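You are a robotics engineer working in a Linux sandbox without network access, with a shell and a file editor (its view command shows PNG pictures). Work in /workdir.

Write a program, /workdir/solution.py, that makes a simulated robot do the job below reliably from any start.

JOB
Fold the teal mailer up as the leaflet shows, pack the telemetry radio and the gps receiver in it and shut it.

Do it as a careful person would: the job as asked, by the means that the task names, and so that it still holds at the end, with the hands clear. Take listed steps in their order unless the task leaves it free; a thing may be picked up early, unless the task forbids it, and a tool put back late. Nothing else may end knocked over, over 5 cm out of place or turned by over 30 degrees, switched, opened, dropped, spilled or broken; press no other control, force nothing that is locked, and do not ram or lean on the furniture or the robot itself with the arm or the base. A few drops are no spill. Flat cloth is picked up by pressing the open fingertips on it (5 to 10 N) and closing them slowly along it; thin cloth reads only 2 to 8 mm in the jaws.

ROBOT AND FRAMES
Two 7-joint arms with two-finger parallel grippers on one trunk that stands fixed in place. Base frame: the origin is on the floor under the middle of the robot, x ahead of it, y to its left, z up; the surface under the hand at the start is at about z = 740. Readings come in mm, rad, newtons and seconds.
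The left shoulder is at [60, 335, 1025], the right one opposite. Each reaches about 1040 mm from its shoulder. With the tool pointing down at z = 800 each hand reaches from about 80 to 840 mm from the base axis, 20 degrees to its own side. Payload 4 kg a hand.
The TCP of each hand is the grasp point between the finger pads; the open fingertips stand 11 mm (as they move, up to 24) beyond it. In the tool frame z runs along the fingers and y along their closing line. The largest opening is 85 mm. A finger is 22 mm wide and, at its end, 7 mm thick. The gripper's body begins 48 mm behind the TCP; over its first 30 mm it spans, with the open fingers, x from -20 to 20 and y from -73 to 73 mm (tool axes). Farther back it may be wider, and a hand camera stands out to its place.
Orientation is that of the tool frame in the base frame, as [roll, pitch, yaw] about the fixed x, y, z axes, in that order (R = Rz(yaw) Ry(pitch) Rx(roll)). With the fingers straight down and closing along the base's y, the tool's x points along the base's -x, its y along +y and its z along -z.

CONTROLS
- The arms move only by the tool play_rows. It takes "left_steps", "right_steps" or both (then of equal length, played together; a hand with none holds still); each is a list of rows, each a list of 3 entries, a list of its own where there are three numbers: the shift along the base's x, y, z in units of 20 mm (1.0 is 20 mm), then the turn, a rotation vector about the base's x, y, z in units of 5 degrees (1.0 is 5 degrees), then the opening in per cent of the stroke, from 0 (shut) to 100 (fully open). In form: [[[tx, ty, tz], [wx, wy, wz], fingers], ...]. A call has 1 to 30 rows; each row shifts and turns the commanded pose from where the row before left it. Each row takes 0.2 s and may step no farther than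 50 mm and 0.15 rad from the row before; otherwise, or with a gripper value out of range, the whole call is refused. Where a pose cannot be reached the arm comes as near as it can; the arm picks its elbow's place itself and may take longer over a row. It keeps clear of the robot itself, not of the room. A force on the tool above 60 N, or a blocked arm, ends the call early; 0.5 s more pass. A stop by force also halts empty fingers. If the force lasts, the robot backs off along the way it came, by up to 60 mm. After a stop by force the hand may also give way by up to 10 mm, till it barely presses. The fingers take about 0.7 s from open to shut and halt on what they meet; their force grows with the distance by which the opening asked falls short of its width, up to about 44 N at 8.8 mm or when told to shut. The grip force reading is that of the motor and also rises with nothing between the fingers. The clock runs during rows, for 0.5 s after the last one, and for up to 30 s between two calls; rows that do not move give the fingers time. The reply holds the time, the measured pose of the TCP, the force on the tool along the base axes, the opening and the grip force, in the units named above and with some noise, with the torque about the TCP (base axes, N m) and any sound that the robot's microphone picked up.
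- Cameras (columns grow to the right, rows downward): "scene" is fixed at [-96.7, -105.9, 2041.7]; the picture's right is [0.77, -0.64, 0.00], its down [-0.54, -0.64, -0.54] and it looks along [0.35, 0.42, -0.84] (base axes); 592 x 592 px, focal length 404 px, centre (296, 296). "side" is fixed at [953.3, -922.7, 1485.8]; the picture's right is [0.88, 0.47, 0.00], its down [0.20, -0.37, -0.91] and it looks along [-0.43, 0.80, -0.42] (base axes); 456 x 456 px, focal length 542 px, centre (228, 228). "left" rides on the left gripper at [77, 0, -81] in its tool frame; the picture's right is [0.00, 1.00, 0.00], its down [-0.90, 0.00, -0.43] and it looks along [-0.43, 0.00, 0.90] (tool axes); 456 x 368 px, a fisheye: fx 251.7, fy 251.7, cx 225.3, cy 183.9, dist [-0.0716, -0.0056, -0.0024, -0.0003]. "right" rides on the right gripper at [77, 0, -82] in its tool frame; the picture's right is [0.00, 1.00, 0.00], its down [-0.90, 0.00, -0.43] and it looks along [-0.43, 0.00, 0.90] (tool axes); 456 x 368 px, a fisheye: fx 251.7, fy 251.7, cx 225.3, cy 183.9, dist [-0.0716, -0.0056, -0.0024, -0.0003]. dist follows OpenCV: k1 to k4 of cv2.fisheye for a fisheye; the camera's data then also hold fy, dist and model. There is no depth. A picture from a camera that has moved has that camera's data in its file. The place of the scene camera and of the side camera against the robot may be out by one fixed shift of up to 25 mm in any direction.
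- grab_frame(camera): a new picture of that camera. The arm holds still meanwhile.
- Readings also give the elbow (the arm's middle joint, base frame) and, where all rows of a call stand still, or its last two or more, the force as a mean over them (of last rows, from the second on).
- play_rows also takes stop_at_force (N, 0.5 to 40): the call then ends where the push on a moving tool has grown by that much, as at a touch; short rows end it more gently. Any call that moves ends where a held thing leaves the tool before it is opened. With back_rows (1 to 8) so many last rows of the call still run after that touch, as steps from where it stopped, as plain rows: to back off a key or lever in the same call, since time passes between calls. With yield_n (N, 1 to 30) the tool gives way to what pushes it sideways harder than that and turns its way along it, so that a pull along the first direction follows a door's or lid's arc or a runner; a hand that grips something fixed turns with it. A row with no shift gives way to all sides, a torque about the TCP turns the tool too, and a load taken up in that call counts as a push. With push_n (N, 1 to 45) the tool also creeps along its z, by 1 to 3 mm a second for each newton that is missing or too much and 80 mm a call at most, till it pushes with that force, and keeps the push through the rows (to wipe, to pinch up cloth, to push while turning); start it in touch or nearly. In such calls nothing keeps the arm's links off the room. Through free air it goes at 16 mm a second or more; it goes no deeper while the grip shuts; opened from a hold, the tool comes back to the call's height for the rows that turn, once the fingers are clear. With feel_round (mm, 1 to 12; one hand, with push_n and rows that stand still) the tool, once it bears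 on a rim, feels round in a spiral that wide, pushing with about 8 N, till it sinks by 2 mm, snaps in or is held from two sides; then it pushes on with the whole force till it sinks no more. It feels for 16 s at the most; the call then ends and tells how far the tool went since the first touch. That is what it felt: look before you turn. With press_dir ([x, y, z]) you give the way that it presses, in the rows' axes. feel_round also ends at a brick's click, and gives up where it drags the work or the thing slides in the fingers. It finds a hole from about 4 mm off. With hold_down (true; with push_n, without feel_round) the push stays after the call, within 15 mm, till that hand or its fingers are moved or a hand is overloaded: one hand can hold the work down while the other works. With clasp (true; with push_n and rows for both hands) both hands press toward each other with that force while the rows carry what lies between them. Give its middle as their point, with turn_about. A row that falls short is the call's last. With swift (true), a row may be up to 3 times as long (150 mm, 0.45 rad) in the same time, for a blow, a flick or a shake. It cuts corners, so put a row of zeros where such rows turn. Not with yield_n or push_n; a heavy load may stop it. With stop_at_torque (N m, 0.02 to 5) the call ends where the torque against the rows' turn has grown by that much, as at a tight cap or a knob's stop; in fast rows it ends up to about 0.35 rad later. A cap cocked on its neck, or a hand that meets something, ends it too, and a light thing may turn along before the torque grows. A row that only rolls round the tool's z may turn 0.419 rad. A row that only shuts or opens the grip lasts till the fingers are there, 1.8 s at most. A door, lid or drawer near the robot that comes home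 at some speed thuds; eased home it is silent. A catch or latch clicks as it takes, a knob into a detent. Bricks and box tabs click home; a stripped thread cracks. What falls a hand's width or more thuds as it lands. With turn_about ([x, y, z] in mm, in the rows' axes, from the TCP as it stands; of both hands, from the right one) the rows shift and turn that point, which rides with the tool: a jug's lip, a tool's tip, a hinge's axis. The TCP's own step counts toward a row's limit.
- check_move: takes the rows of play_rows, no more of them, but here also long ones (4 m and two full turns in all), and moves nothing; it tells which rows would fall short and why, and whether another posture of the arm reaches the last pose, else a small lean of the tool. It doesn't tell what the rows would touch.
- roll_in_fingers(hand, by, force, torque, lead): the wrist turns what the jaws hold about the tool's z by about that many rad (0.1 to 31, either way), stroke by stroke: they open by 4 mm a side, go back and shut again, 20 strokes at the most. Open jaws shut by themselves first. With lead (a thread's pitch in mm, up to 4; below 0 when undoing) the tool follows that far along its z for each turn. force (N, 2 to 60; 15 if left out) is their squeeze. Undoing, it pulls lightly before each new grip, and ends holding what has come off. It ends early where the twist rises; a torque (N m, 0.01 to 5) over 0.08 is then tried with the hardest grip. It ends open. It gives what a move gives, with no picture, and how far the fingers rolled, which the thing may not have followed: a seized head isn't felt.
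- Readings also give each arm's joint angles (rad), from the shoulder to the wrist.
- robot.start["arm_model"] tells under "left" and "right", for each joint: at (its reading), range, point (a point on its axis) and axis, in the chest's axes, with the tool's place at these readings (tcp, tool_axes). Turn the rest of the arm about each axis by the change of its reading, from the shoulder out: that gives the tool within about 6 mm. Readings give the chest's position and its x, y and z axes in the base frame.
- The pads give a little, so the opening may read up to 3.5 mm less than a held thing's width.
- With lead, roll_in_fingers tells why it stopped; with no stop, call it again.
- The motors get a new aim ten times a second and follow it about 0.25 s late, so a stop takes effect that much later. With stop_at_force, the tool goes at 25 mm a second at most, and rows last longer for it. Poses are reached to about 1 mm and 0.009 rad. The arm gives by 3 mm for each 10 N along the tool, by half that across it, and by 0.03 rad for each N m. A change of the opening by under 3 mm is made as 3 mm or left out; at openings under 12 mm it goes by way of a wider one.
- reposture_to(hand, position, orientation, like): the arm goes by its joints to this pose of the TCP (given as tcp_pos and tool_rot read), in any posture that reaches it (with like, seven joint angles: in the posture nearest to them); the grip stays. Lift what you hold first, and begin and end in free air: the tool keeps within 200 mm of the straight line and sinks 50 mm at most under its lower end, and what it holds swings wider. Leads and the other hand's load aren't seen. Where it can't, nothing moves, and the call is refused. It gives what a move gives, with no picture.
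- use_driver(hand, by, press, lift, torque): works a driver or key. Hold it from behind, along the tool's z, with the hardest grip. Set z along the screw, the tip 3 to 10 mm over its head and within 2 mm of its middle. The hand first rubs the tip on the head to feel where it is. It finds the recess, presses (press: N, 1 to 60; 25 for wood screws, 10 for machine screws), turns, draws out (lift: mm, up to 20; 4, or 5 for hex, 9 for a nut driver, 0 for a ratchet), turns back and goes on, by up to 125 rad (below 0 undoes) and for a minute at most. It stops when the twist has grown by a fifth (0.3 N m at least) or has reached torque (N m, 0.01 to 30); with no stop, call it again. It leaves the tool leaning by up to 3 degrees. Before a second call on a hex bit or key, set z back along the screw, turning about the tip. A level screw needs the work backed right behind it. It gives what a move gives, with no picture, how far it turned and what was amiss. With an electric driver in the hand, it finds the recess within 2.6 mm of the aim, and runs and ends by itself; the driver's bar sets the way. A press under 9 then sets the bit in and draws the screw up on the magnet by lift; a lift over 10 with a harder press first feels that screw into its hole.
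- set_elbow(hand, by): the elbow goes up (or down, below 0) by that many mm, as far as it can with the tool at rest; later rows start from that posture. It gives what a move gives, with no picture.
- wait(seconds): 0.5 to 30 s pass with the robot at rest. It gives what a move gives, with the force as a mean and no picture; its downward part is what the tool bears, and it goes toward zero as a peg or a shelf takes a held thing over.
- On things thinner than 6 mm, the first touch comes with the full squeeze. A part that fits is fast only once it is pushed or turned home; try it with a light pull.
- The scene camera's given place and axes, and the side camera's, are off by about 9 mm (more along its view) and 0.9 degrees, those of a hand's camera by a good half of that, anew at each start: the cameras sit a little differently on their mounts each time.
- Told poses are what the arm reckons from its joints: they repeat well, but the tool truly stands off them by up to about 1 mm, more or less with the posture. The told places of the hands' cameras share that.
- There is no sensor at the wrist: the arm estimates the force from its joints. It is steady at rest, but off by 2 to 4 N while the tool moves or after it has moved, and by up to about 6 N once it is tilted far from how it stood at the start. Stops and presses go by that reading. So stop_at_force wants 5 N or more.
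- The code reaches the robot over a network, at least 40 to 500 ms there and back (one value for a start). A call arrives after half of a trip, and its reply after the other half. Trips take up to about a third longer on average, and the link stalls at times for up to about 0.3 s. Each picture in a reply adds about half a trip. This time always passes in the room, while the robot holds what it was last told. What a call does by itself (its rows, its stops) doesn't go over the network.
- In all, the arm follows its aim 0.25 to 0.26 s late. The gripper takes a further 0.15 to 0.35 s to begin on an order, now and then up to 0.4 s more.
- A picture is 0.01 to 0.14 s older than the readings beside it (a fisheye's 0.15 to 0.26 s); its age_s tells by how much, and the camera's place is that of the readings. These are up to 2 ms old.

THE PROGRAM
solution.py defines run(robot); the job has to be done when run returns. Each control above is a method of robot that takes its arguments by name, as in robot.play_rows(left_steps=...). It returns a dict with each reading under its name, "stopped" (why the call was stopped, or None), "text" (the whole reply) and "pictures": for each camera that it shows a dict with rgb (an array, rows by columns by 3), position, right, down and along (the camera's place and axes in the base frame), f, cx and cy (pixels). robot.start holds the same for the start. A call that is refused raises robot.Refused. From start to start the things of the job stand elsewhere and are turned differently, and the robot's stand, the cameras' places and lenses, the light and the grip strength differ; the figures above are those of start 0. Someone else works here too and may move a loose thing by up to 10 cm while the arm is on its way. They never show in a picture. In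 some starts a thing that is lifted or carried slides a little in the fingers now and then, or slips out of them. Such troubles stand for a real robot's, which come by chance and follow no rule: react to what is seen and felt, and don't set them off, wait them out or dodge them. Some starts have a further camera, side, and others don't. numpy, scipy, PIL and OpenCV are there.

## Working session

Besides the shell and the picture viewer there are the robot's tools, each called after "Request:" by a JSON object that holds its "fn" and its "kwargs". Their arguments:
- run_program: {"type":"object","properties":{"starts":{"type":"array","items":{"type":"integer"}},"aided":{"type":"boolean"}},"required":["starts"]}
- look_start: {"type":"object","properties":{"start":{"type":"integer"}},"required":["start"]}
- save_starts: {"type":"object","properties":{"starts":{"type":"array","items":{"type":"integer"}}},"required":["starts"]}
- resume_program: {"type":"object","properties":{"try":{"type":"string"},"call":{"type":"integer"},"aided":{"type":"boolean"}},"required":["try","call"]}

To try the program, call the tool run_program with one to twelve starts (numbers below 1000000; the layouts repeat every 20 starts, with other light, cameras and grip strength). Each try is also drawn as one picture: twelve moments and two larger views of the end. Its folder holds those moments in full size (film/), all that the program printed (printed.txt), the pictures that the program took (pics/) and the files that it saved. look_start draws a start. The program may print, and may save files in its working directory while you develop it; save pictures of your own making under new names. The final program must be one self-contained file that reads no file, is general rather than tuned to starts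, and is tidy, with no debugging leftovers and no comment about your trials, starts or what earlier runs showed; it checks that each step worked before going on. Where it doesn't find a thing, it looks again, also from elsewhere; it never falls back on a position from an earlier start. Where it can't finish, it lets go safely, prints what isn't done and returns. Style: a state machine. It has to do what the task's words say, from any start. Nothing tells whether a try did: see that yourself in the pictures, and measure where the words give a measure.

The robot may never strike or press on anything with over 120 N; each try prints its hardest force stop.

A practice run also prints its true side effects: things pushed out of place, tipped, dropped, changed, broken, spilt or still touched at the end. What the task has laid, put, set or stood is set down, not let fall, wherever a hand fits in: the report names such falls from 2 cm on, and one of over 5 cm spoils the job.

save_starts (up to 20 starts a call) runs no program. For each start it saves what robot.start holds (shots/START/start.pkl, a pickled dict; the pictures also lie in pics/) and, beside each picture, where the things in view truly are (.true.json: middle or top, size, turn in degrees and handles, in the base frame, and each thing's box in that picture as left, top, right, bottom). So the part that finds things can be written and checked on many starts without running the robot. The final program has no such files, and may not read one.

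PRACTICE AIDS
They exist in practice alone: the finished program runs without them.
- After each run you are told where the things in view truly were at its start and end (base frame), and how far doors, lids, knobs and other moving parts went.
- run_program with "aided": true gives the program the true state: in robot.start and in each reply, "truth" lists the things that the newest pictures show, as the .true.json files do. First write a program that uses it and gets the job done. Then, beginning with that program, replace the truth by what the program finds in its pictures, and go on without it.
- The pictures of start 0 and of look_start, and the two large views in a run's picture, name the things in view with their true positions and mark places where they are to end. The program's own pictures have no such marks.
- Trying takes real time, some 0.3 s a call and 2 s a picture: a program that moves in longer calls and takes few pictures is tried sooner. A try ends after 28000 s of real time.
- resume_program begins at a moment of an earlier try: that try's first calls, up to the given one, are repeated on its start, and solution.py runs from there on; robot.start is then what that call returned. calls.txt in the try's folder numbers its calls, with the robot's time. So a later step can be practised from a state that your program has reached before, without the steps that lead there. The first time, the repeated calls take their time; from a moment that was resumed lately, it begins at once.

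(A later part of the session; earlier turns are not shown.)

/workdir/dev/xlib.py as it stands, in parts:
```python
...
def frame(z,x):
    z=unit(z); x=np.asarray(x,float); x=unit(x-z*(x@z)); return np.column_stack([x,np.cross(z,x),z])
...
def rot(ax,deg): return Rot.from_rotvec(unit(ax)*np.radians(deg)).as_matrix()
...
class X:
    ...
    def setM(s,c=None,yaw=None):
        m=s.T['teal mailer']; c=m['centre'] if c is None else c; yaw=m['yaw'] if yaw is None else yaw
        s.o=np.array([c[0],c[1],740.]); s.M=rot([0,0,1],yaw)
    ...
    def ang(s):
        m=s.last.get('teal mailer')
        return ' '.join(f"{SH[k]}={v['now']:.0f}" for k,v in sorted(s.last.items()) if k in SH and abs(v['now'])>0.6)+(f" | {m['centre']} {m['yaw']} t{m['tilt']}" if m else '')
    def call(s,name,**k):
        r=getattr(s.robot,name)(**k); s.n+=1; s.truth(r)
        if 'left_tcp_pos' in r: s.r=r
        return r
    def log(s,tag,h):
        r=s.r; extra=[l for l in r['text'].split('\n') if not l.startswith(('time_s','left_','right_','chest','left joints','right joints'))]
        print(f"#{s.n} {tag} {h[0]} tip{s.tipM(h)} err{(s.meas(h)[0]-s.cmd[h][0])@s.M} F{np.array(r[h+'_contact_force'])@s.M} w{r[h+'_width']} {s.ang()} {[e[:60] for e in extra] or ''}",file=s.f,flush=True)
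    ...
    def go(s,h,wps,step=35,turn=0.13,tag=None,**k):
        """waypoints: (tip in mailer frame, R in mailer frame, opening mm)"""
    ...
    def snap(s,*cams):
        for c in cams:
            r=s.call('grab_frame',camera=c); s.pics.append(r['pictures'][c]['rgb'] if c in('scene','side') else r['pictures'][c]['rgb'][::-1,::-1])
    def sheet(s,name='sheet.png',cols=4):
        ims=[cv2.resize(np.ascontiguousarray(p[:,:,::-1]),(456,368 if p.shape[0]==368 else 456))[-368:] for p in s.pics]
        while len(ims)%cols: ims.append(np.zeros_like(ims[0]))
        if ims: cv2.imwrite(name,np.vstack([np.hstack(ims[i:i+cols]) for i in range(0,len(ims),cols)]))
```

Request:
{"fn": "run_program", "kwargs": {"starts": [5], "aided": true}}

```text
start 5: the program ran to its end; ended at 73 s after 37 calls; force stops 0; side effects: spares mailer is still touched; picture: runs/005_start5/film.png
truly, at the start (base frame, mm): teal mailer middle [502.0, 51.0, 741.0], turned -88.0 degrees; telemetry radio middle [673.0, 293.0, 748.0], turned 66.0 degrees; teal mailer inside top [506.0, 51.0, 743.0], turned -88.0 degrees; gps receiver middle [495.0, -283.0, 748.0], turned -111.0 degrees; teal mailer left inner wall middle [495.0, 234.0, 741.0], turned to 0.0 degrees (shut 90.0, open 0.0); teal mailer left wall top middle [496.0, 202.0, 741.0], turned to 0.0 degrees (shut 90.0, open 0.0); teal mailer left outer wall middle [498.0, 169.0, 741.0], turned to -0.0 degrees (shut 90.0, open 0.0); teal mailer left back ear middle [580.0, 163.0, 741.0], turned to 0.0 degrees (shut 90.0, open 0.0); teal mailer left front ear middle [416.0, 156.0, 741.0], turned to -0.0 degrees (shut 90.0, open 0.0); teal mailer left lid wing middle [664.0, 156.0, 741.0], turned to 0.0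 degrees (shut 90.0, open 0.0); teal mailer right inner wall middle [509.0, -132.0, 741.0], turned to 0.0 degrees (shut 90.0, open 0.0); teal mailer back wall middle [586.0, 54.0, 741.0], turned to -0.0 degrees (shut 90.0, open 0.0); teal mailer front wall middle [419.0, 48.0, 741.0], turned to 0.0 degrees (shut 90.0, open 0.0); teal mailer right wall top middle [508.0, -100.0, 741.0], turned to 0.0 degrees (shut 90.0, open 0.0); teal mailer right outer wall middle [507.0, -67.0, 741.0], turned to -0.0 degrees (shut 90.0, open 0.0); teal mailer lid middle [668.0, 57.0, 741.0], turned to -0.0 degrees (shut 90.0, open 0.0)
truly, at the end (base frame, mm): teal mailer middle [505.0, 52.0, 741.0], turned -88.0 degrees; telemetry radio middle [673.0, 293.0, 748.0], turned 66.0 degrees; teal mailer inside top [509.0, 52.0, 743.0], turned -88.0 degrees; gps receiver middle [495.0, -283.0, 748.0], turned -111.0 degrees; teal mailer right outer wall middle [508.0, -66.0, 742.0], turned to 0.0 degrees (shut 90.0, open 0.0); teal mailer front wall middle [421.0, 50.0, 742.0], turned to 0.8 degrees (shut 90.0, open 0.0); teal mailer right back ear middle [590.0, -54.0, 742.0], turned to 0.0 degrees (shut 90.0, open 0.0); teal mailer back wall middle [588.0, 55.0, 741.0], turned to 0.0 degrees (shut 90.0, open 0.0); teal mailer left front ear middle [419.0, 158.0, 742.0], turned to 0.0 degrees (shut 90.0, open 0.0); teal mailer right wall top middle [509.0, -99.0, 742.0], turned to -0.0 degrees (shut 90.0, open 0.0); teal mailer right front ear middle [426.0, -59.0, 742.0], turned to 0.0 degrees (shut 90.0, open 0.0); teal mailer right inner wall middle [510.0, -131.0, 742.0], turned to -0.0 degrees (shut 90.0, open 0.0); teal mailer left outer wall middle [501.0, 170.0, 742.0], turned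 to 0.0 degrees (shut 90.0, open 0.0); teal mailer right lid wing middle [673.0, -42.0, 741.0], turned to 0.0 degrees (shut 90.0, open 0.0); teal mailer lid middle [670.0, 57.0, 742.0], turned to -0.0 degrees (shut 90.0, open 0.0); teal mailer left wall top middle [500.0, 203.0, 742.0], turned to -0.0 degrees (shut 90.0, open 0.0)
truly, parts that move: teal mailer left inner wall turns from 90 (shut) to 0 (open) degrees: 0 at the start, 0 to 0 on the way, -0 at the end; teal mailer left wall top turns from 90 (shut) to 0 (open) degrees: 0 at the start, 0 to 0 on the way, -0 at the end; teal mailer left outer wall turns from 90 (shut) to 0 (open) degrees: -0 at the start, -0 to -0 on the way, 0 at the end; teal mailer left back ear turns from 90 (shut) to 0 (open) degrees: 0 at the start, 0 to 0 on the way, 0 at the end; teal mailer left front ear turns from 90 (shut) to 0 (open) degrees: -0 at the start, -0 to -0 on the way, 0 at the end; teal mailer left lid wing turns from 90 (shut) to 0 (open) degrees: 0 at the start, 0 to 0 on the way, 0 at the end; teal mailer right inner wall turns from 90 (shut) to 0 (open) degrees: 0 at the start, 0 to 0 on the way, -0 at the end; teal mailer back wall turns from 90 (shut) to 0 (open) degrees: -0 at the start, -0 to -0 on the way, 0 at the end
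got [ 0.2 -1.9  0.3] [0.0, 0.0, 0.0]
got [-0.1 -2.4  0.2] [-0.07, 0.11, 0.07]
got [-0.1 -3.9  0.3] [-0.07, -0.0, 0.07]
130.957115650177
```

```bash
cd /workdir; cat > ll <<'E'
#!/bin/bash
cut -c1-${2:-200} $(ls -d /workdir/runs/* | tail -${1:-1} | head -1)/log.txt
E
chmod +x ll; ./ll
```

```text
#5 hold r tip[44.9 15.1  2.7] err[0. 0. 0.] F[ 7.4 -4.8 28.8] w0.0  | [502.0, 51.0, 741.0] -88.0 t0 
#7 back l tip[ -40.5 -130.     0.9] err[-0.5 -0.1  0.4] F[-0.2  0.6  0. ] w0.0  | [502.0, 51.0, 741.0] -88.0 t0 
#8 edge l tip[ -40.1 -123.1    0.6] err[-0.1 -0.1  0.1] F[-0.1 -1.2 -0.4] w0.0  | [503.0, 51.0, 741.0] -88.0 t0 
#9 edge l tip[ -40.2 -122.8    0.6] err[-0.2 -0.8  0.1] F[-1.  -2.9  0. ] w0.0  | [503.0, 51.0, 741.0] -88.0 t0 
#10 edge l tip[ -40.6 -122.1    0.5] err[-0.5 -1.1  0. ] F[-0.5 -4.5  1.3] w0.0  | [503.0, 51.0, 741.0] -88.0 t0 
#11 edge l tip[ -40.8 -121.3    0.7] err[-0.6 -1.2  0.2] F[-0.7 -4.2 -0.5] w0.0  | [504.0, 52.0, 741.0] -88.0 t0 
#11 hold r tip[44.1 16.5  2.9] err[-0.8  1.4  0.2] F[ 6.8 -3.6 28.7] w0.0  | [504.0, 52.0, 741.0] -88.0 t0 
#12 arc1 l tip[ -40.5 -121.2    0.8] err[-0.3 -1.1 -0.7] F[-0.6 -3.7  0.2] w0.0  | [504.0, 52.0, 741.0] -88.0 t0 
#13 arc2 l tip[ -40.7 -121.3    1.3] err[-0.5 -1.2 -1.2] F[-0.2 -4.   0.2] w0.0 F=1 | [504.0, 52.0, 741.0] -88.0 t0 
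#14 arc4 l tip[ -40.6 -121.2    3.6] err[-0.4 -1.2 -0.8] F[-2.2 -3.7 -1.4] w0.0 F=3 | [504.0, 52.0, 741.0] -88.0 t0 
#15 arc6 l tip[ -40.4 -121.1    5.1] err[-0.3 -1.3 -1.3] F[-0.5 -3.3 -1.5] w0.0 F=4 | [504.0, 52.0, 741.0] -88.0 t0 
#16 arc10 l tip[ -39.9 -118.6   10.4] err[0.1 0.5 0.1] F[ 1.5 -0.4 -0.5] w0.0 F=1 | [504.0, 52.0, 741.0] -88.0 t0 
#17 arc15 l tip[ -40.  -117.    15.7] err[0.  1.  0.6] F[-0.5  0.4  0. ] w0.0 F=1 | [504.0, 52.0, 741.0] -88.0 t0 
#18 arc20 l tip[ -39.7 -115.5   19.9] err[0.3 1.1 0.2] F[ 0.6  0.5 -1. ] w0.0 F=1 | [504.0, 52.0, 741.0] -88.0 t0 
#19 arc30 l tip[ -40.1 -112.5   29.1] err[-0.1  0.2  0.5] F[ 0.2 -0.5  0. ] w0.0 F=1 | [504.0, 52.0, 741.0] -88.0 t0 
#20 arc40 l tip[ -40.3 -106.7   36.3] err[-0.3  0.5 -0.4] F[ 0.5 -1.3 -1.6] w0.0 F=1 | [504.0, 52.0, 741.0] -88.0 t0 
#21 arc50 l tip[ -39.9 -100.1   43.7] err[0.2 0.3 0.1] F[-0.4  0.3 -0.9] w0.0 F=1 | [504.0, 52.0, 741.0] -88.0 t0 
#23 push l tip[-40.1 -84.3  34.5] err[-0.1  0.7 -0.5] F[0.  0.  0.1] w0.0 F=1 | [504.0, 52.0, 741.0] -88.0 t0 
#24 release l tip[ -40.  -119.9   34.8] err[-0.   0.  -0.2] F[ 0.4  0.5 -0.8] w0.0 F=1 | [504.0, 52.0, 741.0] -88.0 t0 
#25 push l tip[-40.  -74.8  35. ] err[0.1 0.3 0. ] F[ 0.7 -1.2 -1.5] w0.0 F=1 | [504.0, 52.0, 741.0] -88.0 t0 
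#26 release l tip[ -40.6 -118.9   35. ] err[-0.6  1.   0. ] F[-0.6  0.5  0.2] w0.0 F=1 | [504.0, 52.0, 741.0] -88.0 t0 
#27 push l tip[-40.  -64.1  34.8] err[ 0.   0.9 -0.2] F[ 1.  -0.3 -0.8] w0.0 F=1 | [504.0, 52.0, 741.0] -88.0 t0 
#28 release l tip[ -40.1 -119.4   35.7] err[-0.1  0.5  0.7] F[ 2.4 -0.7 -0.8] w0.0 F=1 | [504.0, 52.0, 741.0] -88.0 t0 
#29 push l tip[-40.2 -54.5  35.2] err[-0.1  0.5  0.2] F[-0.2 -0.6 -0.1] w0.0 F=1 | [504.0, 52.0, 741.0] -88.0 t0 
#30 release l tip[ -40.2 -119.9   35.2] err[-0.2  0.   0.2] F[-0.2 -0.8  0.1] w0.0 F=1 | [504.0, 52.0, 741.0] -88.0 t0 
#31 push l tip[-39.9 -45.   34.7] err[ 0.1 -0.  -0.3] F[-0.1 -1.2 -0.1] w0.0 F=1 | [504.0, 52.0, 741.0] -88.0 t0 
#32 release l tip[ -40.6 -119.7   34.8] err[-0.6  0.2 -0.2] F[-1.1  0.8 -1.1] w0.0 F=1 | [504.0, 52.0, 741.0] -88.0 t0 
#33 push l tip[-40.  -34.6  34.6] err[ 0.1  0.4 -0.4] F[ 1.1 -0.9 -0.3] w0.0 F=1 | [504.0, 52.0, 741.0] -88.0 t0 
#34 release l tip[ -40.1 -119.5   35.3] err[-0.1  0.4  0.3] F[ 0.7  0.1 -0.8] w0.0 F=1 | [504.0, 52.0, 741.0] -88.0 t0 
#35 wait l tip[ -40.1 -119.2   35. ] err[-0.1  0.8  0. ] F[ 0.7  0.2 -0.8] w0.0 F=1 | [505.0, 52.0, 741.0] -88.0 t0 
```

```bash
cd /workdir; cat > solution.py <<'E'
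import sys; sys.path.insert(0,'/workdir/dev')
from xlib import *
def run(robot):
    x=X(robot); x.setM([502.5,51],-88); x.g={'left':0,'right':0}
    RL=frame([0,0,-1],[0,-1,0])
    x.snap('left')
    x.go('left',[([-40,-125,0.2],RL,0),([-40,-116,0.2],RL,0),([-40,-116,0.2],RL,0),([-40,-116,0.2],RL,0)],step=5,tag='edge')
    x.log('hold','right')
    r=51
    def arc(a): A=np.radians(a); return ([-40,-54-11-r*np.cos(A),0.2+58*np.sin(A)*0.9],RL,0)
    for l in ((4,8),(12,16),(22,30),(38,45)):
        x.go('left',[arc(a) for a in l],step=10,tag=f'arc{l}')
    x.snap('left')
    for y in (-85,-75,-65,-55,-45,-35):
        x.go('left',[([-40,y,35],RL,0)],step=12,tag=f'push')
        x.go('left',[([-40,-120,35],RL,0)],step=25,tag=f'release')
    x.call('wait',seconds=10); x.log('wait','left')
    x.snap('left','side')
    x.sheet()
E
```

```text
(no output)
```

Request:
{"fn": "resume_program", "kwargs": {"try": "runs/005_start5", "call": 7, "aided": true}}

```text
start 5: the program ran to its end; ended at 62 s after 22 calls; force stops 0; side effects: spares mailer is still touched; picture: runs/006_start5/film.png
truly, at the start (base frame, mm): teal mailer middle [502.0, 51.0, 741.0], turned -88.0 degrees; telemetry radio middle [673.0, 293.0, 748.0], turned 66.0 degrees; teal mailer inside top [506.0, 51.0, 743.0], turned -88.0 degrees; gps receiver middle [495.0, -283.0, 748.0], turned -111.0 degrees; teal mailer left inner wall middle [495.0, 234.0, 741.0], turned to 0.0 degrees (shut 90.0, open 0.0); teal mailer left wall top middle [496.0, 202.0, 741.0], turned to 0.0 degrees (shut 90.0, open 0.0); teal mailer left outer wall middle [498.0, 169.0, 741.0], turned to -0.0 degrees (shut 90.0, open 0.0); teal mailer left back ear middle [580.0, 163.0, 741.0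], turned to 0.0 degrees (shut 90.0, open 0.0); teal mailer left front ear middle [416.0, 156.0, 741.0], turned to -0.0 degrees (shut 90.0, open 0.0); teal mailer left lid wing middle [664.0, 156.0, 741.0], turned to 0.0 degrees (shut 90.0, open 0.0); teal mailer right inner wall middle [509.0, -132.0, 741.0], turned to 0.0 degrees (shut 90.0, open 0.0); teal mailer back wall middle [586.0, 54.0, 741.0], turned to -0.0 degrees (shut 90.0, open 0.0); teal mailer front wall middle [419.0, 48.0, 741.0], turned to 0.0 degrees (shut 90.0, open 0.0); teal mailer right wall top middle [508.0, -100.0, 741.0], turned to 0.0 degrees (shut 90.0, open 0.0); teal mailer right outer wall middle [507.0, -67.0, 741.0], turned to -0.0 degrees (shut 90.0, open 0.0); teal mailer lid middle [668.0, 57.0, 741.0], turned to -0.0 degrees (shut 90.0, open 0.0)
truly, at the end (base frame, mm): teal mailer middle [506.0, 52.0, 741.0], turned -89.0 degrees; telemetry radio middle [673.0, 293.0, 748.0], turned 66.0 degrees; teal mailer inside top [510.0, 52.0, 743.0], turned -89.0 degrees; gps receiver middle [495.0, -283.0, 748.0], turned -111.0 degrees; teal mailer right outer wall middle [509.0, -66.0, 742.0], turned to 0.0 degrees (shut 90.0, open 0.0); teal mailer front wall middle [423.0, 51.0, 742.0], turned to 0.3 degrees (shut 90.0, open 0.0); teal mailer right back ear middle [591.0, -55.0, 742.0], turned to 0.0 degrees (shut 90.0, open 0.0); teal mailer back wall middle [590.0, 54.0, 742.0], turned to 0.0 degrees (shut 90.0, open 0.0); teal mailer right wall top middle [509.0, -98.0, 742.0], turned to -0.0 degrees (shut 90.0, open 0.0); teal mailer left front ear middle [422.0, 160.0, 742.0], turned to 0.0 degrees (shut 90.0, open 0.0); teal mailer right front ear middle [426.0, -58.0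, 742.0], turned to 0.0 degrees (shut 90.0, open 0.0); teal mailer right inner wall middle [510.0, -131.0, 742.0], turned to -0.0 degrees (shut 90.0, open 0.0); teal mailer left outer wall middle [504.0, 170.0, 742.0], turned to 0.0 degrees (shut 90.0, open 0.0); teal mailer right lid wing middle [674.0, -43.0, 742.0], turned to 0.0 degrees (shut 90.0, open 0.0); teal mailer lid middle [672.0, 55.0, 742.0], turned to -0.0 degrees (shut 90.0, open 0.0); teal mailer left back ear middle [587.0, 162.0, 742.0], turned to 0.0 degrees (shut 90.0, open 0.0)
truly, parts that move: teal mailer left inner wall turns from 90 (shut) to 0 (open) degrees: 0 at the start, 0 to 0 on the way, 0 at the end; teal mailer left wall top turns from 90 (shut) to 0 (open) degrees: 0 at the start, 0 to 0 on the way, -0 at the end; teal mailer left outer wall turns from 90 (shut) to 0 (open) degrees: -0 at the start, -0 to -0 on the way, 0 at the end; teal mailer left back ear turns from 90 (shut) to 0 (open) degrees: 0 at the start, 0 to 0 on the way, 0 at the end; teal mailer left front ear turns from 90 (shut) to 0 (open) degrees: -0 at the start, -0 to -0 on the way, 0 at the end; teal mailer left lid wing turns from 90 (shut) to 0 (open) degrees: 0 at the start, 0 to 0 on the way, 0 at the end; teal mailer right inner wall turns from 90 (shut) to 0 (open) degrees: 0 at the start, 0 to 0 on the way, -0 at the end; teal mailer back wall turns from 90 (shut) to 0 (open) degrees: -0 at the start, -0 to -0 on the way, 0 at the end
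```

```bash
cd /workdir; ./ll
```

```text
#2 edge l tip[ -40.5 -119.8    0.3] err[-0.4 -3.6  0.1] F[ 0.7 -6.8  1.6] w0.0  | [506.0, 52.0, 741.0] -89.0 t0 
#2 hold r tip[43.9 17.3  2.9] err[-0.7  2.2  0.1] F[ 7.1 -2.8 28.6] w0.0  | [506.0, 52.0, 741.0] -89.0 t0 
#3 arc(4, 8) l tip[ -40.7 -119.3    5.8] err[-0.5 -3.6 -1.7] F[-0.7 -5.  -2. ] w0.0 F=6 | [506.0, 52.0, 741.0] -89.0 t0 
#4 arc(12, 16) l tip[ -40.  -114.4   14.8] err[ 0.1 -0.3  0.2] F[ 0.1  0.1 -0.5] w0.0  | [506.0, 52.0, 741.0] -89.0 t0 
#5 arc(22, 30) l tip[ -40.4 -109.3   26.7] err[-0.3 -0.1  0.4] F[ 1.1 -0.9 -1.6] w0.0  | [506.0, 52.0, 741.0] -89.0 t0 
#6 arc(38, 45) l tip[ -39.6 -101.6   37. ] err[ 0.4 -0.5 -0.1] F[ 0.   0.6 -0.2] w0.0  | [506.0, 52.0, 741.0] -89.0 t0 
#8 push l tip[-39.3 -85.2  34.5] err[ 0.7 -0.1 -0.5] F[ 1.  -1.8 -2.1] w0.0  | [506.0, 52.0, 741.0] -89.0 t0 
#9 release l tip[ -40.1 -120.5   35.2] err[-0.  -0.5  0.2] F[ 0.1  1.5 -1.2] w0.0  | [506.0, 52.0, 741.0] -89.0 t0 
#10 push l tip[-39.3 -75.6  35.1] err[ 0.8 -0.4  0.1] F[ 0.1 -1.  -1. ] w0.0  | [506.0, 52.0, 741.0] -89.0 t0 
#11 release l tip[ -40.3 -120.3   35.4] err[-0.2 -0.3  0.4] F[0.4 1.5 1.4] w0.0  | [506.0, 52.0, 741.0] -89.0 t0 
#12 push l tip[-39.6 -65.4  35.1] err[ 0.4 -0.2  0.1] F[ 1.6 -0.9  0.7] w0.0  | [506.0, 52.0, 741.0] -89.0 t0 
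#13 release l tip[ -40.2 -120.5   35.3] err[-0.1 -0.5  0.3] F[ 1.  -0.2 -1.3] w0.0  | [506.0, 52.0, 741.0] -89.0 t0 
#14 push l tip[-39.8 -55.1  35.5] err[ 0.3 -0.   0.5] F[-0.8 -0.7  0.3] w0.0  | [506.0, 52.0, 741.0] -89.0 t0 
#15 release l tip[ -39.9 -119.8   35.7] err[0.2 0.1 0.7] F[-0.4  1.1  0. ] w0.0  | [506.0, 52.0, 741.0] -89.0 t0 
#16 push l tip[-39.7 -44.6  34.9] err[ 0.3  0.5 -0.1] F[ 1.  -1.4 -0.5] w0.0  | [506.0, 52.0, 741.0] -89.0 t0 
#17 release l tip[ -39.4 -119.5   34.7] err[ 0.6  0.5 -0.3] F[-0.3  0.9 -0.2] w0.0  | [506.0, 52.0, 741.0] -89.0 t0 
#18 push l tip[-39.4 -34.5  34.8] err[ 0.7  0.6 -0.2] F[ 0.3 -0.   0.4] w0.0  | [506.0, 52.0, 741.0] -89.0 t0 
#19 release l tip[ -40.5 -120.1   34.8] err[-0.4 -0.1 -0.2] F[0.6 0.9 0.7] w0.0  | [506.0, 52.0, 741.0] -89.0 t0 
#20 wait l tip[ -39.9 -119.6   34.9] err[ 0.1  0.4 -0.1] F[ 0.4 -0.4  0.8] w0.0  | [506.0, 52.0, 741.0] -89.0 t0 
```

```bash
cd /workdir; cat > solution.py <<'E'
import sys; sys.path.insert(0,'/workdir/dev')
from xlib import *
def run(robot):
    x=X(robot); x.setM([502.5,51],-88); x.g={'left':0,'right':0}
    RL=frame([0,0,-1],[0,-1,0])
    x.snap('left')
    x.go('left',[([-40,-125,0.2],RL,0),([-40,-106,0.2],RL,0),([-40,-106,0.2],RL,0),([-40,-106,0.2],RL,0)],step=5,tag='edge')
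    x.log('hold','right')
    r=41
    def arc(a): A=np.radians(a); return ([-40,-54-11-58*np.cos(A)+17,0.2+58*np.sin(A)],RL,0)
    for l in ((3,6),(8,10),(12,14),(16,18),(22,26),(30,35)):
        x.go('left',[arc(a) for a in l],step=10,tag=f'arc{l}')
    if x.T['teal mailer front wall']['now']<10: return
    x.snap('left')
    for y in (-85,-75,-65,-55,-45,-35):
        x.go('left',[([-40,y,35],RL,0)]*4,step=12,tag=f'push')
        x.go('left',[([-40,-120,35],RL,0)],step=25,tag=f'release')
    x.call('wait',seconds=10); x.log('wait','left')
    x.snap('left','side')
    x.sheet()
E
```

```text
(no output)
```

Request:
{"fn": "resume_program", "kwargs": {"try": "runs/005_start5", "call": 7, "aided": true}}

```text
start 5: the program ran to its end; ended at 36 s after 8 calls; force stops 0; side effects: spares mailer is still touched; picture: runs/007_start5/film.png
truly, at the start (base frame, mm): teal mailer middle [502.0, 51.0, 741.0], turned -88.0 degrees; telemetry radio middle [673.0, 293.0, 748.0], turned 66.0 degrees; teal mailer inside top [506.0, 51.0, 743.0], turned -88.0 degrees; gps receiver middle [495.0, -283.0, 748.0], turned -111.0 degrees; teal mailer left inner wall middle [495.0, 234.0, 741.0], turned to 0.0 degrees (shut 90.0, open 0.0); teal mailer left wall top middle [496.0, 202.0, 741.0], turned to 0.0 degrees (shut 90.0, open 0.0); teal mailer left outer wall middle [498.0, 169.0, 741.0], turned to -0.0 degrees (shut 90.0, open 0.0); teal mailer left back ear middle [580.0, 163.0, 741.0], turned to 0.0 degrees (shut 90.0, open 0.0); teal mailer left front ear middle [416.0, 156.0, 741.0], turned to -0.0 degrees (shut 90.0, open 0.0); teal mailer left lid wing middle [664.0, 156.0, 741.0], turned to 0.0 degrees (shut 90.0, open 0.0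); teal mailer right inner wall middle [509.0, -132.0, 741.0], turned to 0.0 degrees (shut 90.0, open 0.0); teal mailer back wall middle [586.0, 54.0, 741.0], turned to -0.0 degrees (shut 90.0, open 0.0); teal mailer front wall middle [419.0, 48.0, 741.0], turned to 0.0 degrees (shut 90.0, open 0.0); teal mailer right wall top middle [508.0, -100.0, 741.0], turned to 0.0 degrees (shut 90.0, open 0.0); teal mailer right outer wall middle [507.0, -67.0, 741.0], turned to -0.0 degrees (shut 90.0, open 0.0); teal mailer lid middle [668.0, 57.0, 741.0], turned to -0.0 degrees (shut 90.0, open 0.0)
truly, at the end (base frame, mm): teal mailer middle [513.0, 52.0, 741.0], turned -91.0 degrees; telemetry radio middle [673.0, 293.0, 748.0], turned 66.0 degrees; teal mailer inside top [517.0, 52.0, 743.0], turned -91.0 degrees; gps receiver middle [495.0, -283.0, 748.0], turned -111.0 degrees; teal mailer front wall middle [429.0, 54.0, 741.0], turned to 0.0 degrees (shut 90.0, open 0.0); teal mailer right outer wall middle [510.0, -66.0, 742.0], turned to 0.0 degrees (shut 90.0, open 0.0); teal mailer right back ear middle [592.0, -58.0, 742.0], turned to 0.0 degrees (shut 90.0, open 0.0); teal mailer back wall middle [596.0, 51.0, 742.0], turned to 0.0 degrees (shut 90.0, open 0.0); teal mailer left front ear middle [433.0, 163.0, 742.0], turned to 0.0 degrees (shut 90.0, open 0.0); teal mailer right wall top middle [509.0, -98.0, 742.0], turned to -0.0 degrees (shut 90.0, open 0.0); teal mailer right front ear middle [428.0, -54.0, 742.0], turned to 0.1 degrees (shut 90.0, open 0.0); teal mailer right inner wall middle [508.0, -131.0, 742.0], turned to -0.0 degrees (shut 90.0, open 0.0); teal mailer left outer wall middle [515.0, 170.0, 742.0], turned to 0.0 degrees (shut 90.0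, open 0.0); teal mailer right lid wing middle [676.0, -50.0, 742.0], turned to 0.0 degrees (shut 90.0, open 0.0); teal mailer lid middle [678.0, 49.0, 742.0], turned to -0.0 degrees (shut 90.0, open 0.0); teal mailer left wall top middle [516.0, 203.0, 742.0], turned to 0.0 degrees (shut 90.0, open 0.0)
truly, parts that move: teal mailer left inner wall turns from 90 (shut) to 0 (open) degrees: 0 at the start, 0 to 0 on the way, 0 at the end; teal mailer left wall top turns from 90 (shut) to 0 (open) degrees: 0 at the start, 0 to 0 on the way, 0 at the end; teal mailer left outer wall turns from 90 (shut) to 0 (open) degrees: -0 at the start, -0 to -0 on the way, 0 at the end; teal mailer left back ear turns from 90 (shut) to 0 (open) degrees: 0 at the start, 0 to 0 on the way, 0 at the end; teal mailer left front ear turns from 90 (shut) to 0 (open) degrees: -0 at the start, -0 to -0 on the way, 0 at the end; teal mailer left lid wing turns from 90 (shut) to 0 (open) degrees: 0 at the start, 0 to 0 on the way, 0 at the end; teal mailer right inner wall turns from 90 (shut) to 0 (open) degrees: 0 at the start, 0 to 0 on the way, -0 at the end; teal mailer back wall turns from 90 (shut) to 0 (open) degrees: -0 at the start, -0 to -0 on the way, 0 at the end
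```

```bash
cd /workdir; ./ll
```

```text
#2 edge l tip[ -41.6 -112.3    0.4] err[-1.4 -6.   0.2] F[ -2.2 -11.4   3.2] w0.0  | [512.0, 52.0, 741.0] -91.0 t0 
#2 hold r tip[44.1 21.   2.9] err[-0.5  5.7  0.1] F[ 5.9  0.5 28.5] w0.0  | [512.0, 52.0, 741.0] -91.0 t0 
#3 arc(3, 6) l tip[ -41.6 -112.     4. ] err[-1.4 -6.  -2.3] F[-1.9 -9.  -1.3] w0.0 F=4 | [512.0, 52.0, 741.0] -91.0 t0 
#4 arc(8, 10) l tip[ -41.9 -111.7    7.8] err[-1.7 -6.1 -2.5] F[-2.2 -6.5 -0.9] w0.0 F=7 | [512.0, 52.0, 741.0] -91.0 t0 
#5 arc(12, 14) l tip[ -39.3 -104.1   14.8] err[0.6 0.3 0.6] F[0.6 1.9 1.7] w0.0  | [513.0, 52.0, 741.0] -91.0 t0 
#6 arc(16, 18) l tip[ -39.7 -103.4   17.9] err[ 0.4 -0.2 -0.2] F[ 0.4 -0.3 -0.9] w0.0  | [513.0, 52.0, 741.0] -91.0 t0 
#7 arc(22, 26) l tip[ -39.9 -100.8   25.8] err[ 0.2 -0.6  0.2] F[-0.2  0.8 -0.2] w0.0  | [513.0, 52.0, 741.0] -91.0 t0 
#8 arc(30, 35) l tip[-39.5 -95.3  34.3] err[0.4 0.2 0.8] F[0.6 0.9 0.3] w0.0  | [513.0, 52.0, 741.0] -91.0 t0 
```

```bash
cd /workdir; sed -i "s/={v\['now'\]:.0f}/={v['now']:.1f}/" dev/xlib.py; cat > solution.py <<'E'
import sys; sys.path.insert(0,'/workdir/dev')
from xlib import *
def run(robot):
    x=X(robot); x.setM([502.5,51],-88); x.g={'left':0,'right':0}
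    RL=frame([0,0,-1],[0,-1,0])
    x.snap('left')
    x.go('left',[([-40,-125,-1],RL,0),([-40,-114,-1],RL,0),([-40,-114,-1],RL,0)],step=5,tag='edge')
    for z in (1,3,5,7,8,9,10,11,12,13,14,16,18,20):
        x.go('left',[([-40,-114+z*z/116,z],RL,0)],tag=f'z{z}')
        if z>5 and x.T['teal mailer front wall']['now']<2: break
    x.go('left',[([-40,-135,25],RL,0)]); x.setM()
    # inner face of one open finger, tool leaning 5 deg so that the other finger is clear of the card
    R2=rot([1,0,0],5)@frame([0,0,-1],[-1,0,0]); e=R2[:,1]*np.sign(R2[1,1])
    def P(y,z,R=R2):
        e=R[:,1]*np.sign(R[1,1]); return (np.array([-50,y,z])+e*30,R,60)
    x.go('left',[P(-120,25),P(-118,0.3)],tag='inner')
    x.go('left',[P(-103,0.3)]*2,step=5,tag='edge')
    for z in (3,5,7,8,9,10,11,12,13,14,16,18,20,24,28):
        x.go('left',[P(-103+z*z/116,z)],tag=f'z{z}')
        if z==7: x.snap('left')
        if z>5 and x.T['teal mailer front wall']['now']<2: break
    x.sheet()
E
```

```text
(no output)
```

Request:
{"fn": "resume_program", "kwargs": {"try": "runs/005_start5", "call": 7, "aided": true}}

```text
start 5: the program ran to its end; ended at 50 s after 25 calls; force stops 0; side effects: spares mailer is still touched; picture: runs/008_start5/film.png
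truly, at the start (base frame, mm): teal mailer middle [502.0, 51.0, 741.0], turned -88.0 degrees; telemetry radio middle [673.0, 293.0, 748.0], turned 66.0 degrees; teal mailer inside top [506.0, 51.0, 743.0], turned -88.0 degrees; gps receiver middle [495.0, -283.0, 748.0], turned -111.0 degrees; teal mailer left inner wall middle [495.0, 234.0, 741.0], turned to 0.0 degrees (shut 90.0, open 0.0); teal mailer left wall top middle [496.0, 202.0, 741.0], turned to 0.0 degrees (shut 90.0, open 0.0); teal mailer left outer wall middle [498.0, 169.0, 741.0], turned to -0.0 degrees (shut 90.0, open 0.0); teal mailer left back ear middle [580.0, 163.0, 741.0], turned to 0.0 degrees (shut 90.0, open 0.0); teal mailer left front ear middle [416.0, 156.0, 741.0], turned to -0.0 degrees (shut 90.0, open 0.0); teal mailer left lid wing middle [664.0, 156.0, 741.0], turned to 0.0 degrees (shut 90.0, open 0.0); teal mailer right inner wall middle [509.0, -132.0, 741.0], turned to 0.0 degrees (shut 90.0, open 0.0); teal mailer back wall middle [586.0, 54.0, 741.0], turned to -0.0 degrees (shut 90.0, open 0.0); teal mailer front wall middle [419.0, 48.0, 741.0], turned to 0.0 degrees (shut 90.0, open 0.0); teal mailer right wall top middle [508.0, -100.0, 741.0], turned to 0.0 degrees (shut 90.0, open 0.0); teal mailer right outer wall middle [507.0, -67.0, 741.0], turned to -0.0 degrees (shut 90.0, open 0.0); teal mailer lid middle [668.0, 57.0, 741.0], turned to -0.0 degrees (shut 90.0, open 0.0)
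truly, at the end (base frame, mm): teal mailer middle [511.0, 53.0, 741.0], turned -91.0 degrees; telemetry radio middle [673.0, 293.0, 748.0], turned 66.0 degrees; teal mailer inside top [515.0, 53.0, 743.0], turned -91.0 degrees; gps receiver middle [495.0, -283.0, 748.0], turned -111.0 degrees; teal mailer front wall middle [428.0, 54.0, 742.0], turned to 0.0 degrees (shut 90.0, open 0.0); teal mailer left front ear middle [431.0, 163.0, 742.0], turned to 0.0 degrees (shut 90.0, open 0.0); teal mailer right outer wall middle [509.0, -65.0, 742.0], turned to 0.0 degrees (shut 90.0, open 0.0); teal mailer right back ear middle [591.0, -58.0, 742.0], turned to 0.0 degrees (shut 90.0, open 0.0); teal mailer back wall middle [595.0, 51.0, 741.0], turned to -0.0 degrees (shut 90.0, open 0.0); teal mailer right wall top middle [508.0, -98.0, 742.0], turned to -0.0 degrees (shut 90.0, open 0.0); teal mailer left outer wall middle [514.0, 171.0, 742.0], turned to 0.0 degrees (shut 90.0, open 0.0); teal mailer right front ear middle [427.0, -54.0, 742.0], turned to 0.0 degrees (shut 90.0, open 0.0); teal mailer right inner wall middle [508.0, -130.0, 742.0], turned to -0.0 degrees (shut 90.0, open 0.0); teal mailer left wall top middle [514.0, 204.0, 742.0], turned to -0.0 degrees (shut 90.0, open 0.0); teal mailer left inner wall middle [515.0, 236.0, 742.0], turned to -0.0 degrees (shut 90.0, open 0.0); teal mailer right lid wing middle [675.0, -49.0, 742.0], turned to 0.0 degrees (shut 90.0, open 0.0)
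truly, parts that move: teal mailer left inner wall turns from 90 (shut) to 0 (open) degrees: 0 at the start, 0 to 0 on the way, -0 at the end; teal mailer left wall top turns from 90 (shut) to 0 (open) degrees: 0 at the start, 0 to 0 on the way, -0 at the end; teal mailer left outer wall turns from 90 (shut) to 0 (open) degrees: -0 at the start, -0 to -0 on the way, 0 at the end; teal mailer left back ear turns from 90 (shut) to 0 (open) degrees: 0 at the start, 0 to 0 on the way, 0 at the end; teal mailer left front ear turns from 90 (shut) to 0 (open) degrees: -0 at the start, -0 to -0 on the way, 0 at the end; teal mailer left lid wing turns from 90 (shut) to 0 (open) degrees: 0 at the start, 0 to 0 on the way, 0 at the end; teal mailer right inner wall turns from 90 (shut) to 0 (open) degrees: 0 at the start, 0 to 0 on the way, -0 at the end; teal mailer back wall turns from 90 (shut) to 0 (open) degrees: -0 at the start, -0 to -0 on the way, -0 at the end
```

```bash
cd /workdir; ./ll
```

```text
#2 edge l tip[ -40.4 -119.     0.3] err[-0.4 -4.7  1.3] F[-1.2 -8.   4.4] w0.0  | [506.0, 52.0, 741.0] -89.0 t0 
#3 z1 l tip[ -40.5 -118.5    0.4] err[-0.4 -4.2 -0.6] F[ 0.5 -5.1 -0.4] w0.0  | [507.0, 52.0, 741.0] -89.0 t0 
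#4 z3 l tip[ -40.5 -118.3    1. ] err[-0.4 -4.1 -2. ] F[ 0.4 -4.3 -0.8] w0.0 F=0.8 | [507.0, 52.0, 741.0] -89.0 t0 
#5 z5 l tip[ -40.7 -118.2    3.1] err[-0.6 -4.1 -1.9] F[-0.7 -3.8 -0.2] w0.0 F=2.7 | [507.0, 52.0, 741.0] -89.0 t0 
#6 z7 l tip[ -41.  -117.8    5. ] err[-0.9 -3.9 -2. ] F[-1.  -5.7 -0.5] w0.0 F=4.4 | [507.0, 52.0, 741.0] -89.0 t0 
#7 z8 l tip[ -41.  -117.6    6.5] err[-0.9 -3.8 -1.5] F[-1.3 -4.7 -2.1] w0.0 F=6.2 | [507.0, 52.0, 741.0] -89.0 t0 
#8 z9 l tip[ -41.1 -117.5    6.8] err[-1.  -3.9 -2.2] F[-1.3 -4.8 -2. ] w0.0 F=6.5 | [507.0, 52.0, 741.0] -89.0 t0 
#9 z10 l tip[ -41.2 -117.     8.3] err[-1.1 -3.5 -1.7] F[-1.6 -3.8 -2.5] w0.0 F=7.7 | [507.0, 52.0, 741.0] -89.0 t0 
#10 z11 l tip[ -41.1 -116.9    8.7] err[-1.  -3.6 -2.3] F[-1.5 -4.1 -1.9] w0.0 F=7.7 | [507.0, 52.0, 741.0] -89.0 t0 
#11 z12 l tip[ -39.4 -112.9   11.4] err[ 0.6 -0.  -0.6] F[-0.3 -1.5  0.6] w0.0  | [508.0, 52.0, 741.0] -90.0 t0 
#13 inner l tip[-49.3 -87.9   3.1] err[0.8 0.3 0.2] F[0.7 0.8 1.9] w60.1  | [508.0, 52.0, 741.0] -90.0 t0 
#14 edge l tip[-51.  -78.6   2.8] err[-0.8 -5.2 -0.5] F[-1.6 -9.7  2.9] w62.0  | [510.0, 53.0, 741.0] -91.0 t0 
#15 z3 l tip[-51.3 -77.6   4.7] err[-1.1 -4.4 -1.2] F[-2.1 -7.9  0.1] w61.6 F=1.6 | [511.0, 53.0, 741.0] -91.0 t0 
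#16 z5 l tip[-51.4 -77.4   5.9] err[-1.2 -4.3 -2. ] F[-1.9 -8.  -2.2] w61.6 F=2.9 | [511.0, 53.0, 741.0] -91.0 t0 
#17 z7 l tip[-51.3 -77.2   8.3] err[-1.1 -4.3 -1.6] F[-2.1 -7.1 -1.9] w61.6 F=5.1 | [511.0, 53.0, 741.0] -91.0 t0 
#19 z8 l tip[-51.3 -77.2   8.4] err[-1.1 -4.5 -2.5] F[-2.2 -7.1 -2. ] w61.6 F=5.2 | [511.0, 53.0, 741.0] -91.0 t0 
#20 z9 l tip[-51.4 -76.9   9.8] err[-1.2 -4.3 -2. ] F[-1.6 -9.3 -2.8] w61.2 F=6.8 | [511.0, 53.0, 741.0] -91.0 t0 
#21 z10 l tip[-51.3 -76.9  10.8] err[-1.1 -4.5 -2. ] F[-2.4 -7.9 -3.5] w61.2 F=7.7 | [511.0, 53.0, 741.0] -91.0 t0 
#22 z11 l tip[-51.5 -76.6  12.2] err[-1.3 -4.4 -1.6] F[-3.5 -8.  -2.4] w61.2 F=9.1 | [511.0, 53.0, 741.0] -91.0 t0 
#23 z12 l tip[-51.5 -76.6  12.2] err[-1.3 -4.6 -2.6] F[-3.4 -8.1 -2.4] w61.2 F=9.1 | [511.0, 53.0, 741.0] -91.0 t0 
#24 z13 l tip[-51.3 -76.3  13.3] err[-1.1 -4.5 -2.5] F[-2.9 -7.1 -1.8] w61.2 F=10.2 | [511.0, 53.0, 741.0] -91.0 t0 
#25 z14 l tip[-49.7 -71.3  16.3] err[ 0.4  0.1 -0.3] F[0.2 0.3 0.6] w60.1  | [511.0, 53.0, 741.0] -91.0 t0 
```

```bash
cd /workdir; cat > solution.py <<'E'
import sys; sys.path.insert(0,'/workdir/dev')
from xlib import *
def run(robot):
    x=X(robot); x.setM()
    RR=frame([-0.3,0,-1],[0,-1,0])
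    x.go('right',[([20,-40,120],RR,0),([20,-40,6],RR,0)])
    x.go('right',[([20,-40,5],RR,0)]*4,push_n=35,press_dir=[0,0,-1],hold_down=True,tag='hold')
    RL=frame([0,0,-1],[0,-1,0])
    x.go('left',[([-152,-78,120],RL,0),([-152,-78,5],RL,0)])
    x.snap('left','side')
    def arc(a,i=7): A=np.radians(a); return ([-85-7-(48-i)*np.cos(A),-78,-0.3+(48-i*0.5)*np.sin(A)],RL,0)
    x.go('left',[([-146,-78,-0.3],RL,0),arc(0),arc(0)],step=5,tag='edge')
    for l in ((5,10),(15,20),(25,30),(35,40),(45,50)):
        x.go('left',[arc(a) for a in l],step=10,tag=f'arc{l}')
    x.go('left',[([-150,-78,30],RL,0)],tag='release')
    if x.T['teal mailer left front ear']['now']>10:
        x.go('left',[([-150,-78,4],RL,0),([-128,-78,6],RL,0),([-118,-78,22],RL,0)],step=10,tag='again')
        for y in (-105,-92,-80,-70):
            x.go('left',[([y,-78,22],RL,0)]*4,step=12,tag=f'push')
            x.go('left',[([-135,-78,22],RL,0)],step=25,tag=f'release')
    x.snap('left')
    x.go('left',[([-150,-78,90],RL,0),([-235,0,60],RL,0),([-235,0,5],RL,0)])
    x.snap('left')
    def arc(a,i=6): A=np.radians(a); return ([-88-7-(124.5-i-a*0.1)*np.cos(A),0,-0.3+(124.5-i*0.5-a*0.1)*np.sin(A)],RL,0)
    x.go('left',[([-226,0,-0.3],RL,0),arc(0),arc(0)],step=5,tag='edge')
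    for l in ((3,6),(9,12),(16,20),(25,30),(35,40),(45,50)):
        x.go('left',[arc(a) for a in l],step=15,tag=f'arc{l}')
    x.go('left',[([-235,0,90],RL,0)],tag='release')
    x.call('wait',seconds=10); x.log('wait','left')
    x.snap('left','side')
    x.sheet()
E
```

```text
(no output)
```

Request:
{"fn": "run_program", "kwargs": {"starts": [5], "aided": true}}

```text
start 5: the program ran to its end; ended at 52 s after 35 calls; force stops 0; side effects: spares mailer is still touched; picture: runs/009_start5/film.png
truly, at the start (base frame, mm): teal mailer middle [502.0, 51.0, 741.0], turned -88.0 degrees; telemetry radio middle [673.0, 293.0, 748.0], turned 66.0 degrees; teal mailer inside top [506.0, 51.0, 743.0], turned -88.0 degrees; gps receiver middle [495.0, -283.0, 748.0], turned -111.0 degrees; teal mailer left inner wall middle [495.0, 234.0, 741.0], turned to 0.0 degrees (shut 90.0, open 0.0); teal mailer left wall top middle [496.0, 202.0, 741.0], turned to 0.0 degrees (shut 90.0, open 0.0); teal mailer left outer wall middle [498.0, 169.0, 741.0], turned to -0.0 degrees (shut 90.0, open 0.0); teal mailer left back ear middle [580.0, 163.0, 741.0], turned to 0.0 degrees (shut 90.0, open 0.0); teal mailer left front ear middle [416.0, 156.0, 741.0], turned to -0.0 degrees (shut 90.0, open 0.0); teal mailer left lid wing middle [664.0, 156.0, 741.0], turned to 0.0 degrees (shut 90.0, open 0.0); teal mailer right inner wall middle [509.0, -132.0, 741.0], turned to 0.0 degrees (shut 90.0, open 0.0); teal mailer back wall middle [586.0, 54.0, 741.0], turned to -0.0 degrees (shut 90.0, open 0.0); teal mailer front wall middle [419.0, 48.0, 741.0], turned to 0.0 degrees (shut 90.0, open 0.0); teal mailer right wall top middle [508.0, -100.0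, 741.0], turned to 0.0 degrees (shut 90.0, open 0.0); teal mailer right outer wall middle [507.0, -67.0, 741.0], turned to -0.0 degrees (shut 90.0, open 0.0); teal mailer lid middle [668.0, 57.0, 741.0], turned to -0.0 degrees (shut 90.0, open 0.0)
truly, at the end (base frame, mm): teal mailer middle [504.0, 50.0, 741.0], turned -87.0 degrees; telemetry radio middle [673.0, 293.0, 748.0], turned 66.0 degrees; teal mailer inside top [508.0, 50.0, 743.0], turned -87.0 degrees; gps receiver middle [495.0, -283.0, 748.0], turned -111.0 degrees; teal mailer front wall middle [421.0, 45.0, 742.0], turned to 0.0 degrees (shut 90.0, open 0.0); teal mailer right front ear middle [429.0, -63.0, 742.0], turned to 0.0 degrees (shut 90.0, open 0.0); teal mailer right outer wall middle [511.0, -68.0, 742.0], turned to 0.0 degrees (shut 90.0, open 0.0); teal mailer left inner wall middle [494.0, 232.0, 743.0], turned to 0.5 degrees (shut 90.0, open 0.0); teal mailer left front ear middle [417.0, 139.0, 764.0], turned to 68.0 degrees (shut 90.0, open 0.0); teal mailer back wall middle [588.0, 54.0, 742.0], turned to -0.0 degrees (shut 90.0, open 0.0); teal mailer right wall top middle [513.0, -101.0, 742.0], turned to -0.0 degrees (shut 90.0, open 0.0); teal mailer left wall top middle [496.0, 200.0, 742.0], turned to 0.3 degrees (shut 90.0, open 0.0); teal mailer right back ear middle [593.0, -54.0, 742.0], turned to 0.0 degrees (shut 90.0, open 0.0); teal mailer left outer wall middle [498.0, 167.0, 742.0], turned to 0.8 degrees (shut 90.0, open 0.0); teal mailer right inner wall middle [515.0, -133.0, 742.0], turned to -0.0 degrees (shut 90.0, open 0.0); teal mailer left back ear middle [580.0, 163.0, 742.0], turned to 0.0 degrees (shut 90.0, open 0.0)
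truly, parts that move: teal mailer left inner wall turns from 90 (shut) to 0 (open) degrees: 0 at the start, 0 to 10.2 on the way, 0.5 at the end; teal mailer left wall top turns from 90 (shut) to 0 (open) degrees: 0 at the start, 0 to 10.8 on the way, 0.3 at the end; teal mailer left outer wall turns from 90 (shut) to 0 (open) degrees: -0 at the start, -0 to 9.1 on the way, 0.8 at the end; teal mailer left back ear turns from 90 (shut) to 0 (open) degrees: 0 at the start, 0 to 0 on the way, 0 at the end; teal mailer left front ear turns from 90 (shut) to 0 (open) degrees: -0 at the start, -0 to 132.7 on the way, 68 at the end; teal mailer left lid wing turns from 90 (shut) to 0 (open) degrees: 0 at the start, 0 to 0 on the way, 0 at the end; teal mailer right inner wall turns from 90 (shut) to 0 (open) degrees: 0 at the start, 0 to 0 on the way, -0 at the end; teal mailer back wall turns from 90 (shut) to 0 (open) degrees: -0 at the start, -0 to -0 on the way, -0 at the end
```

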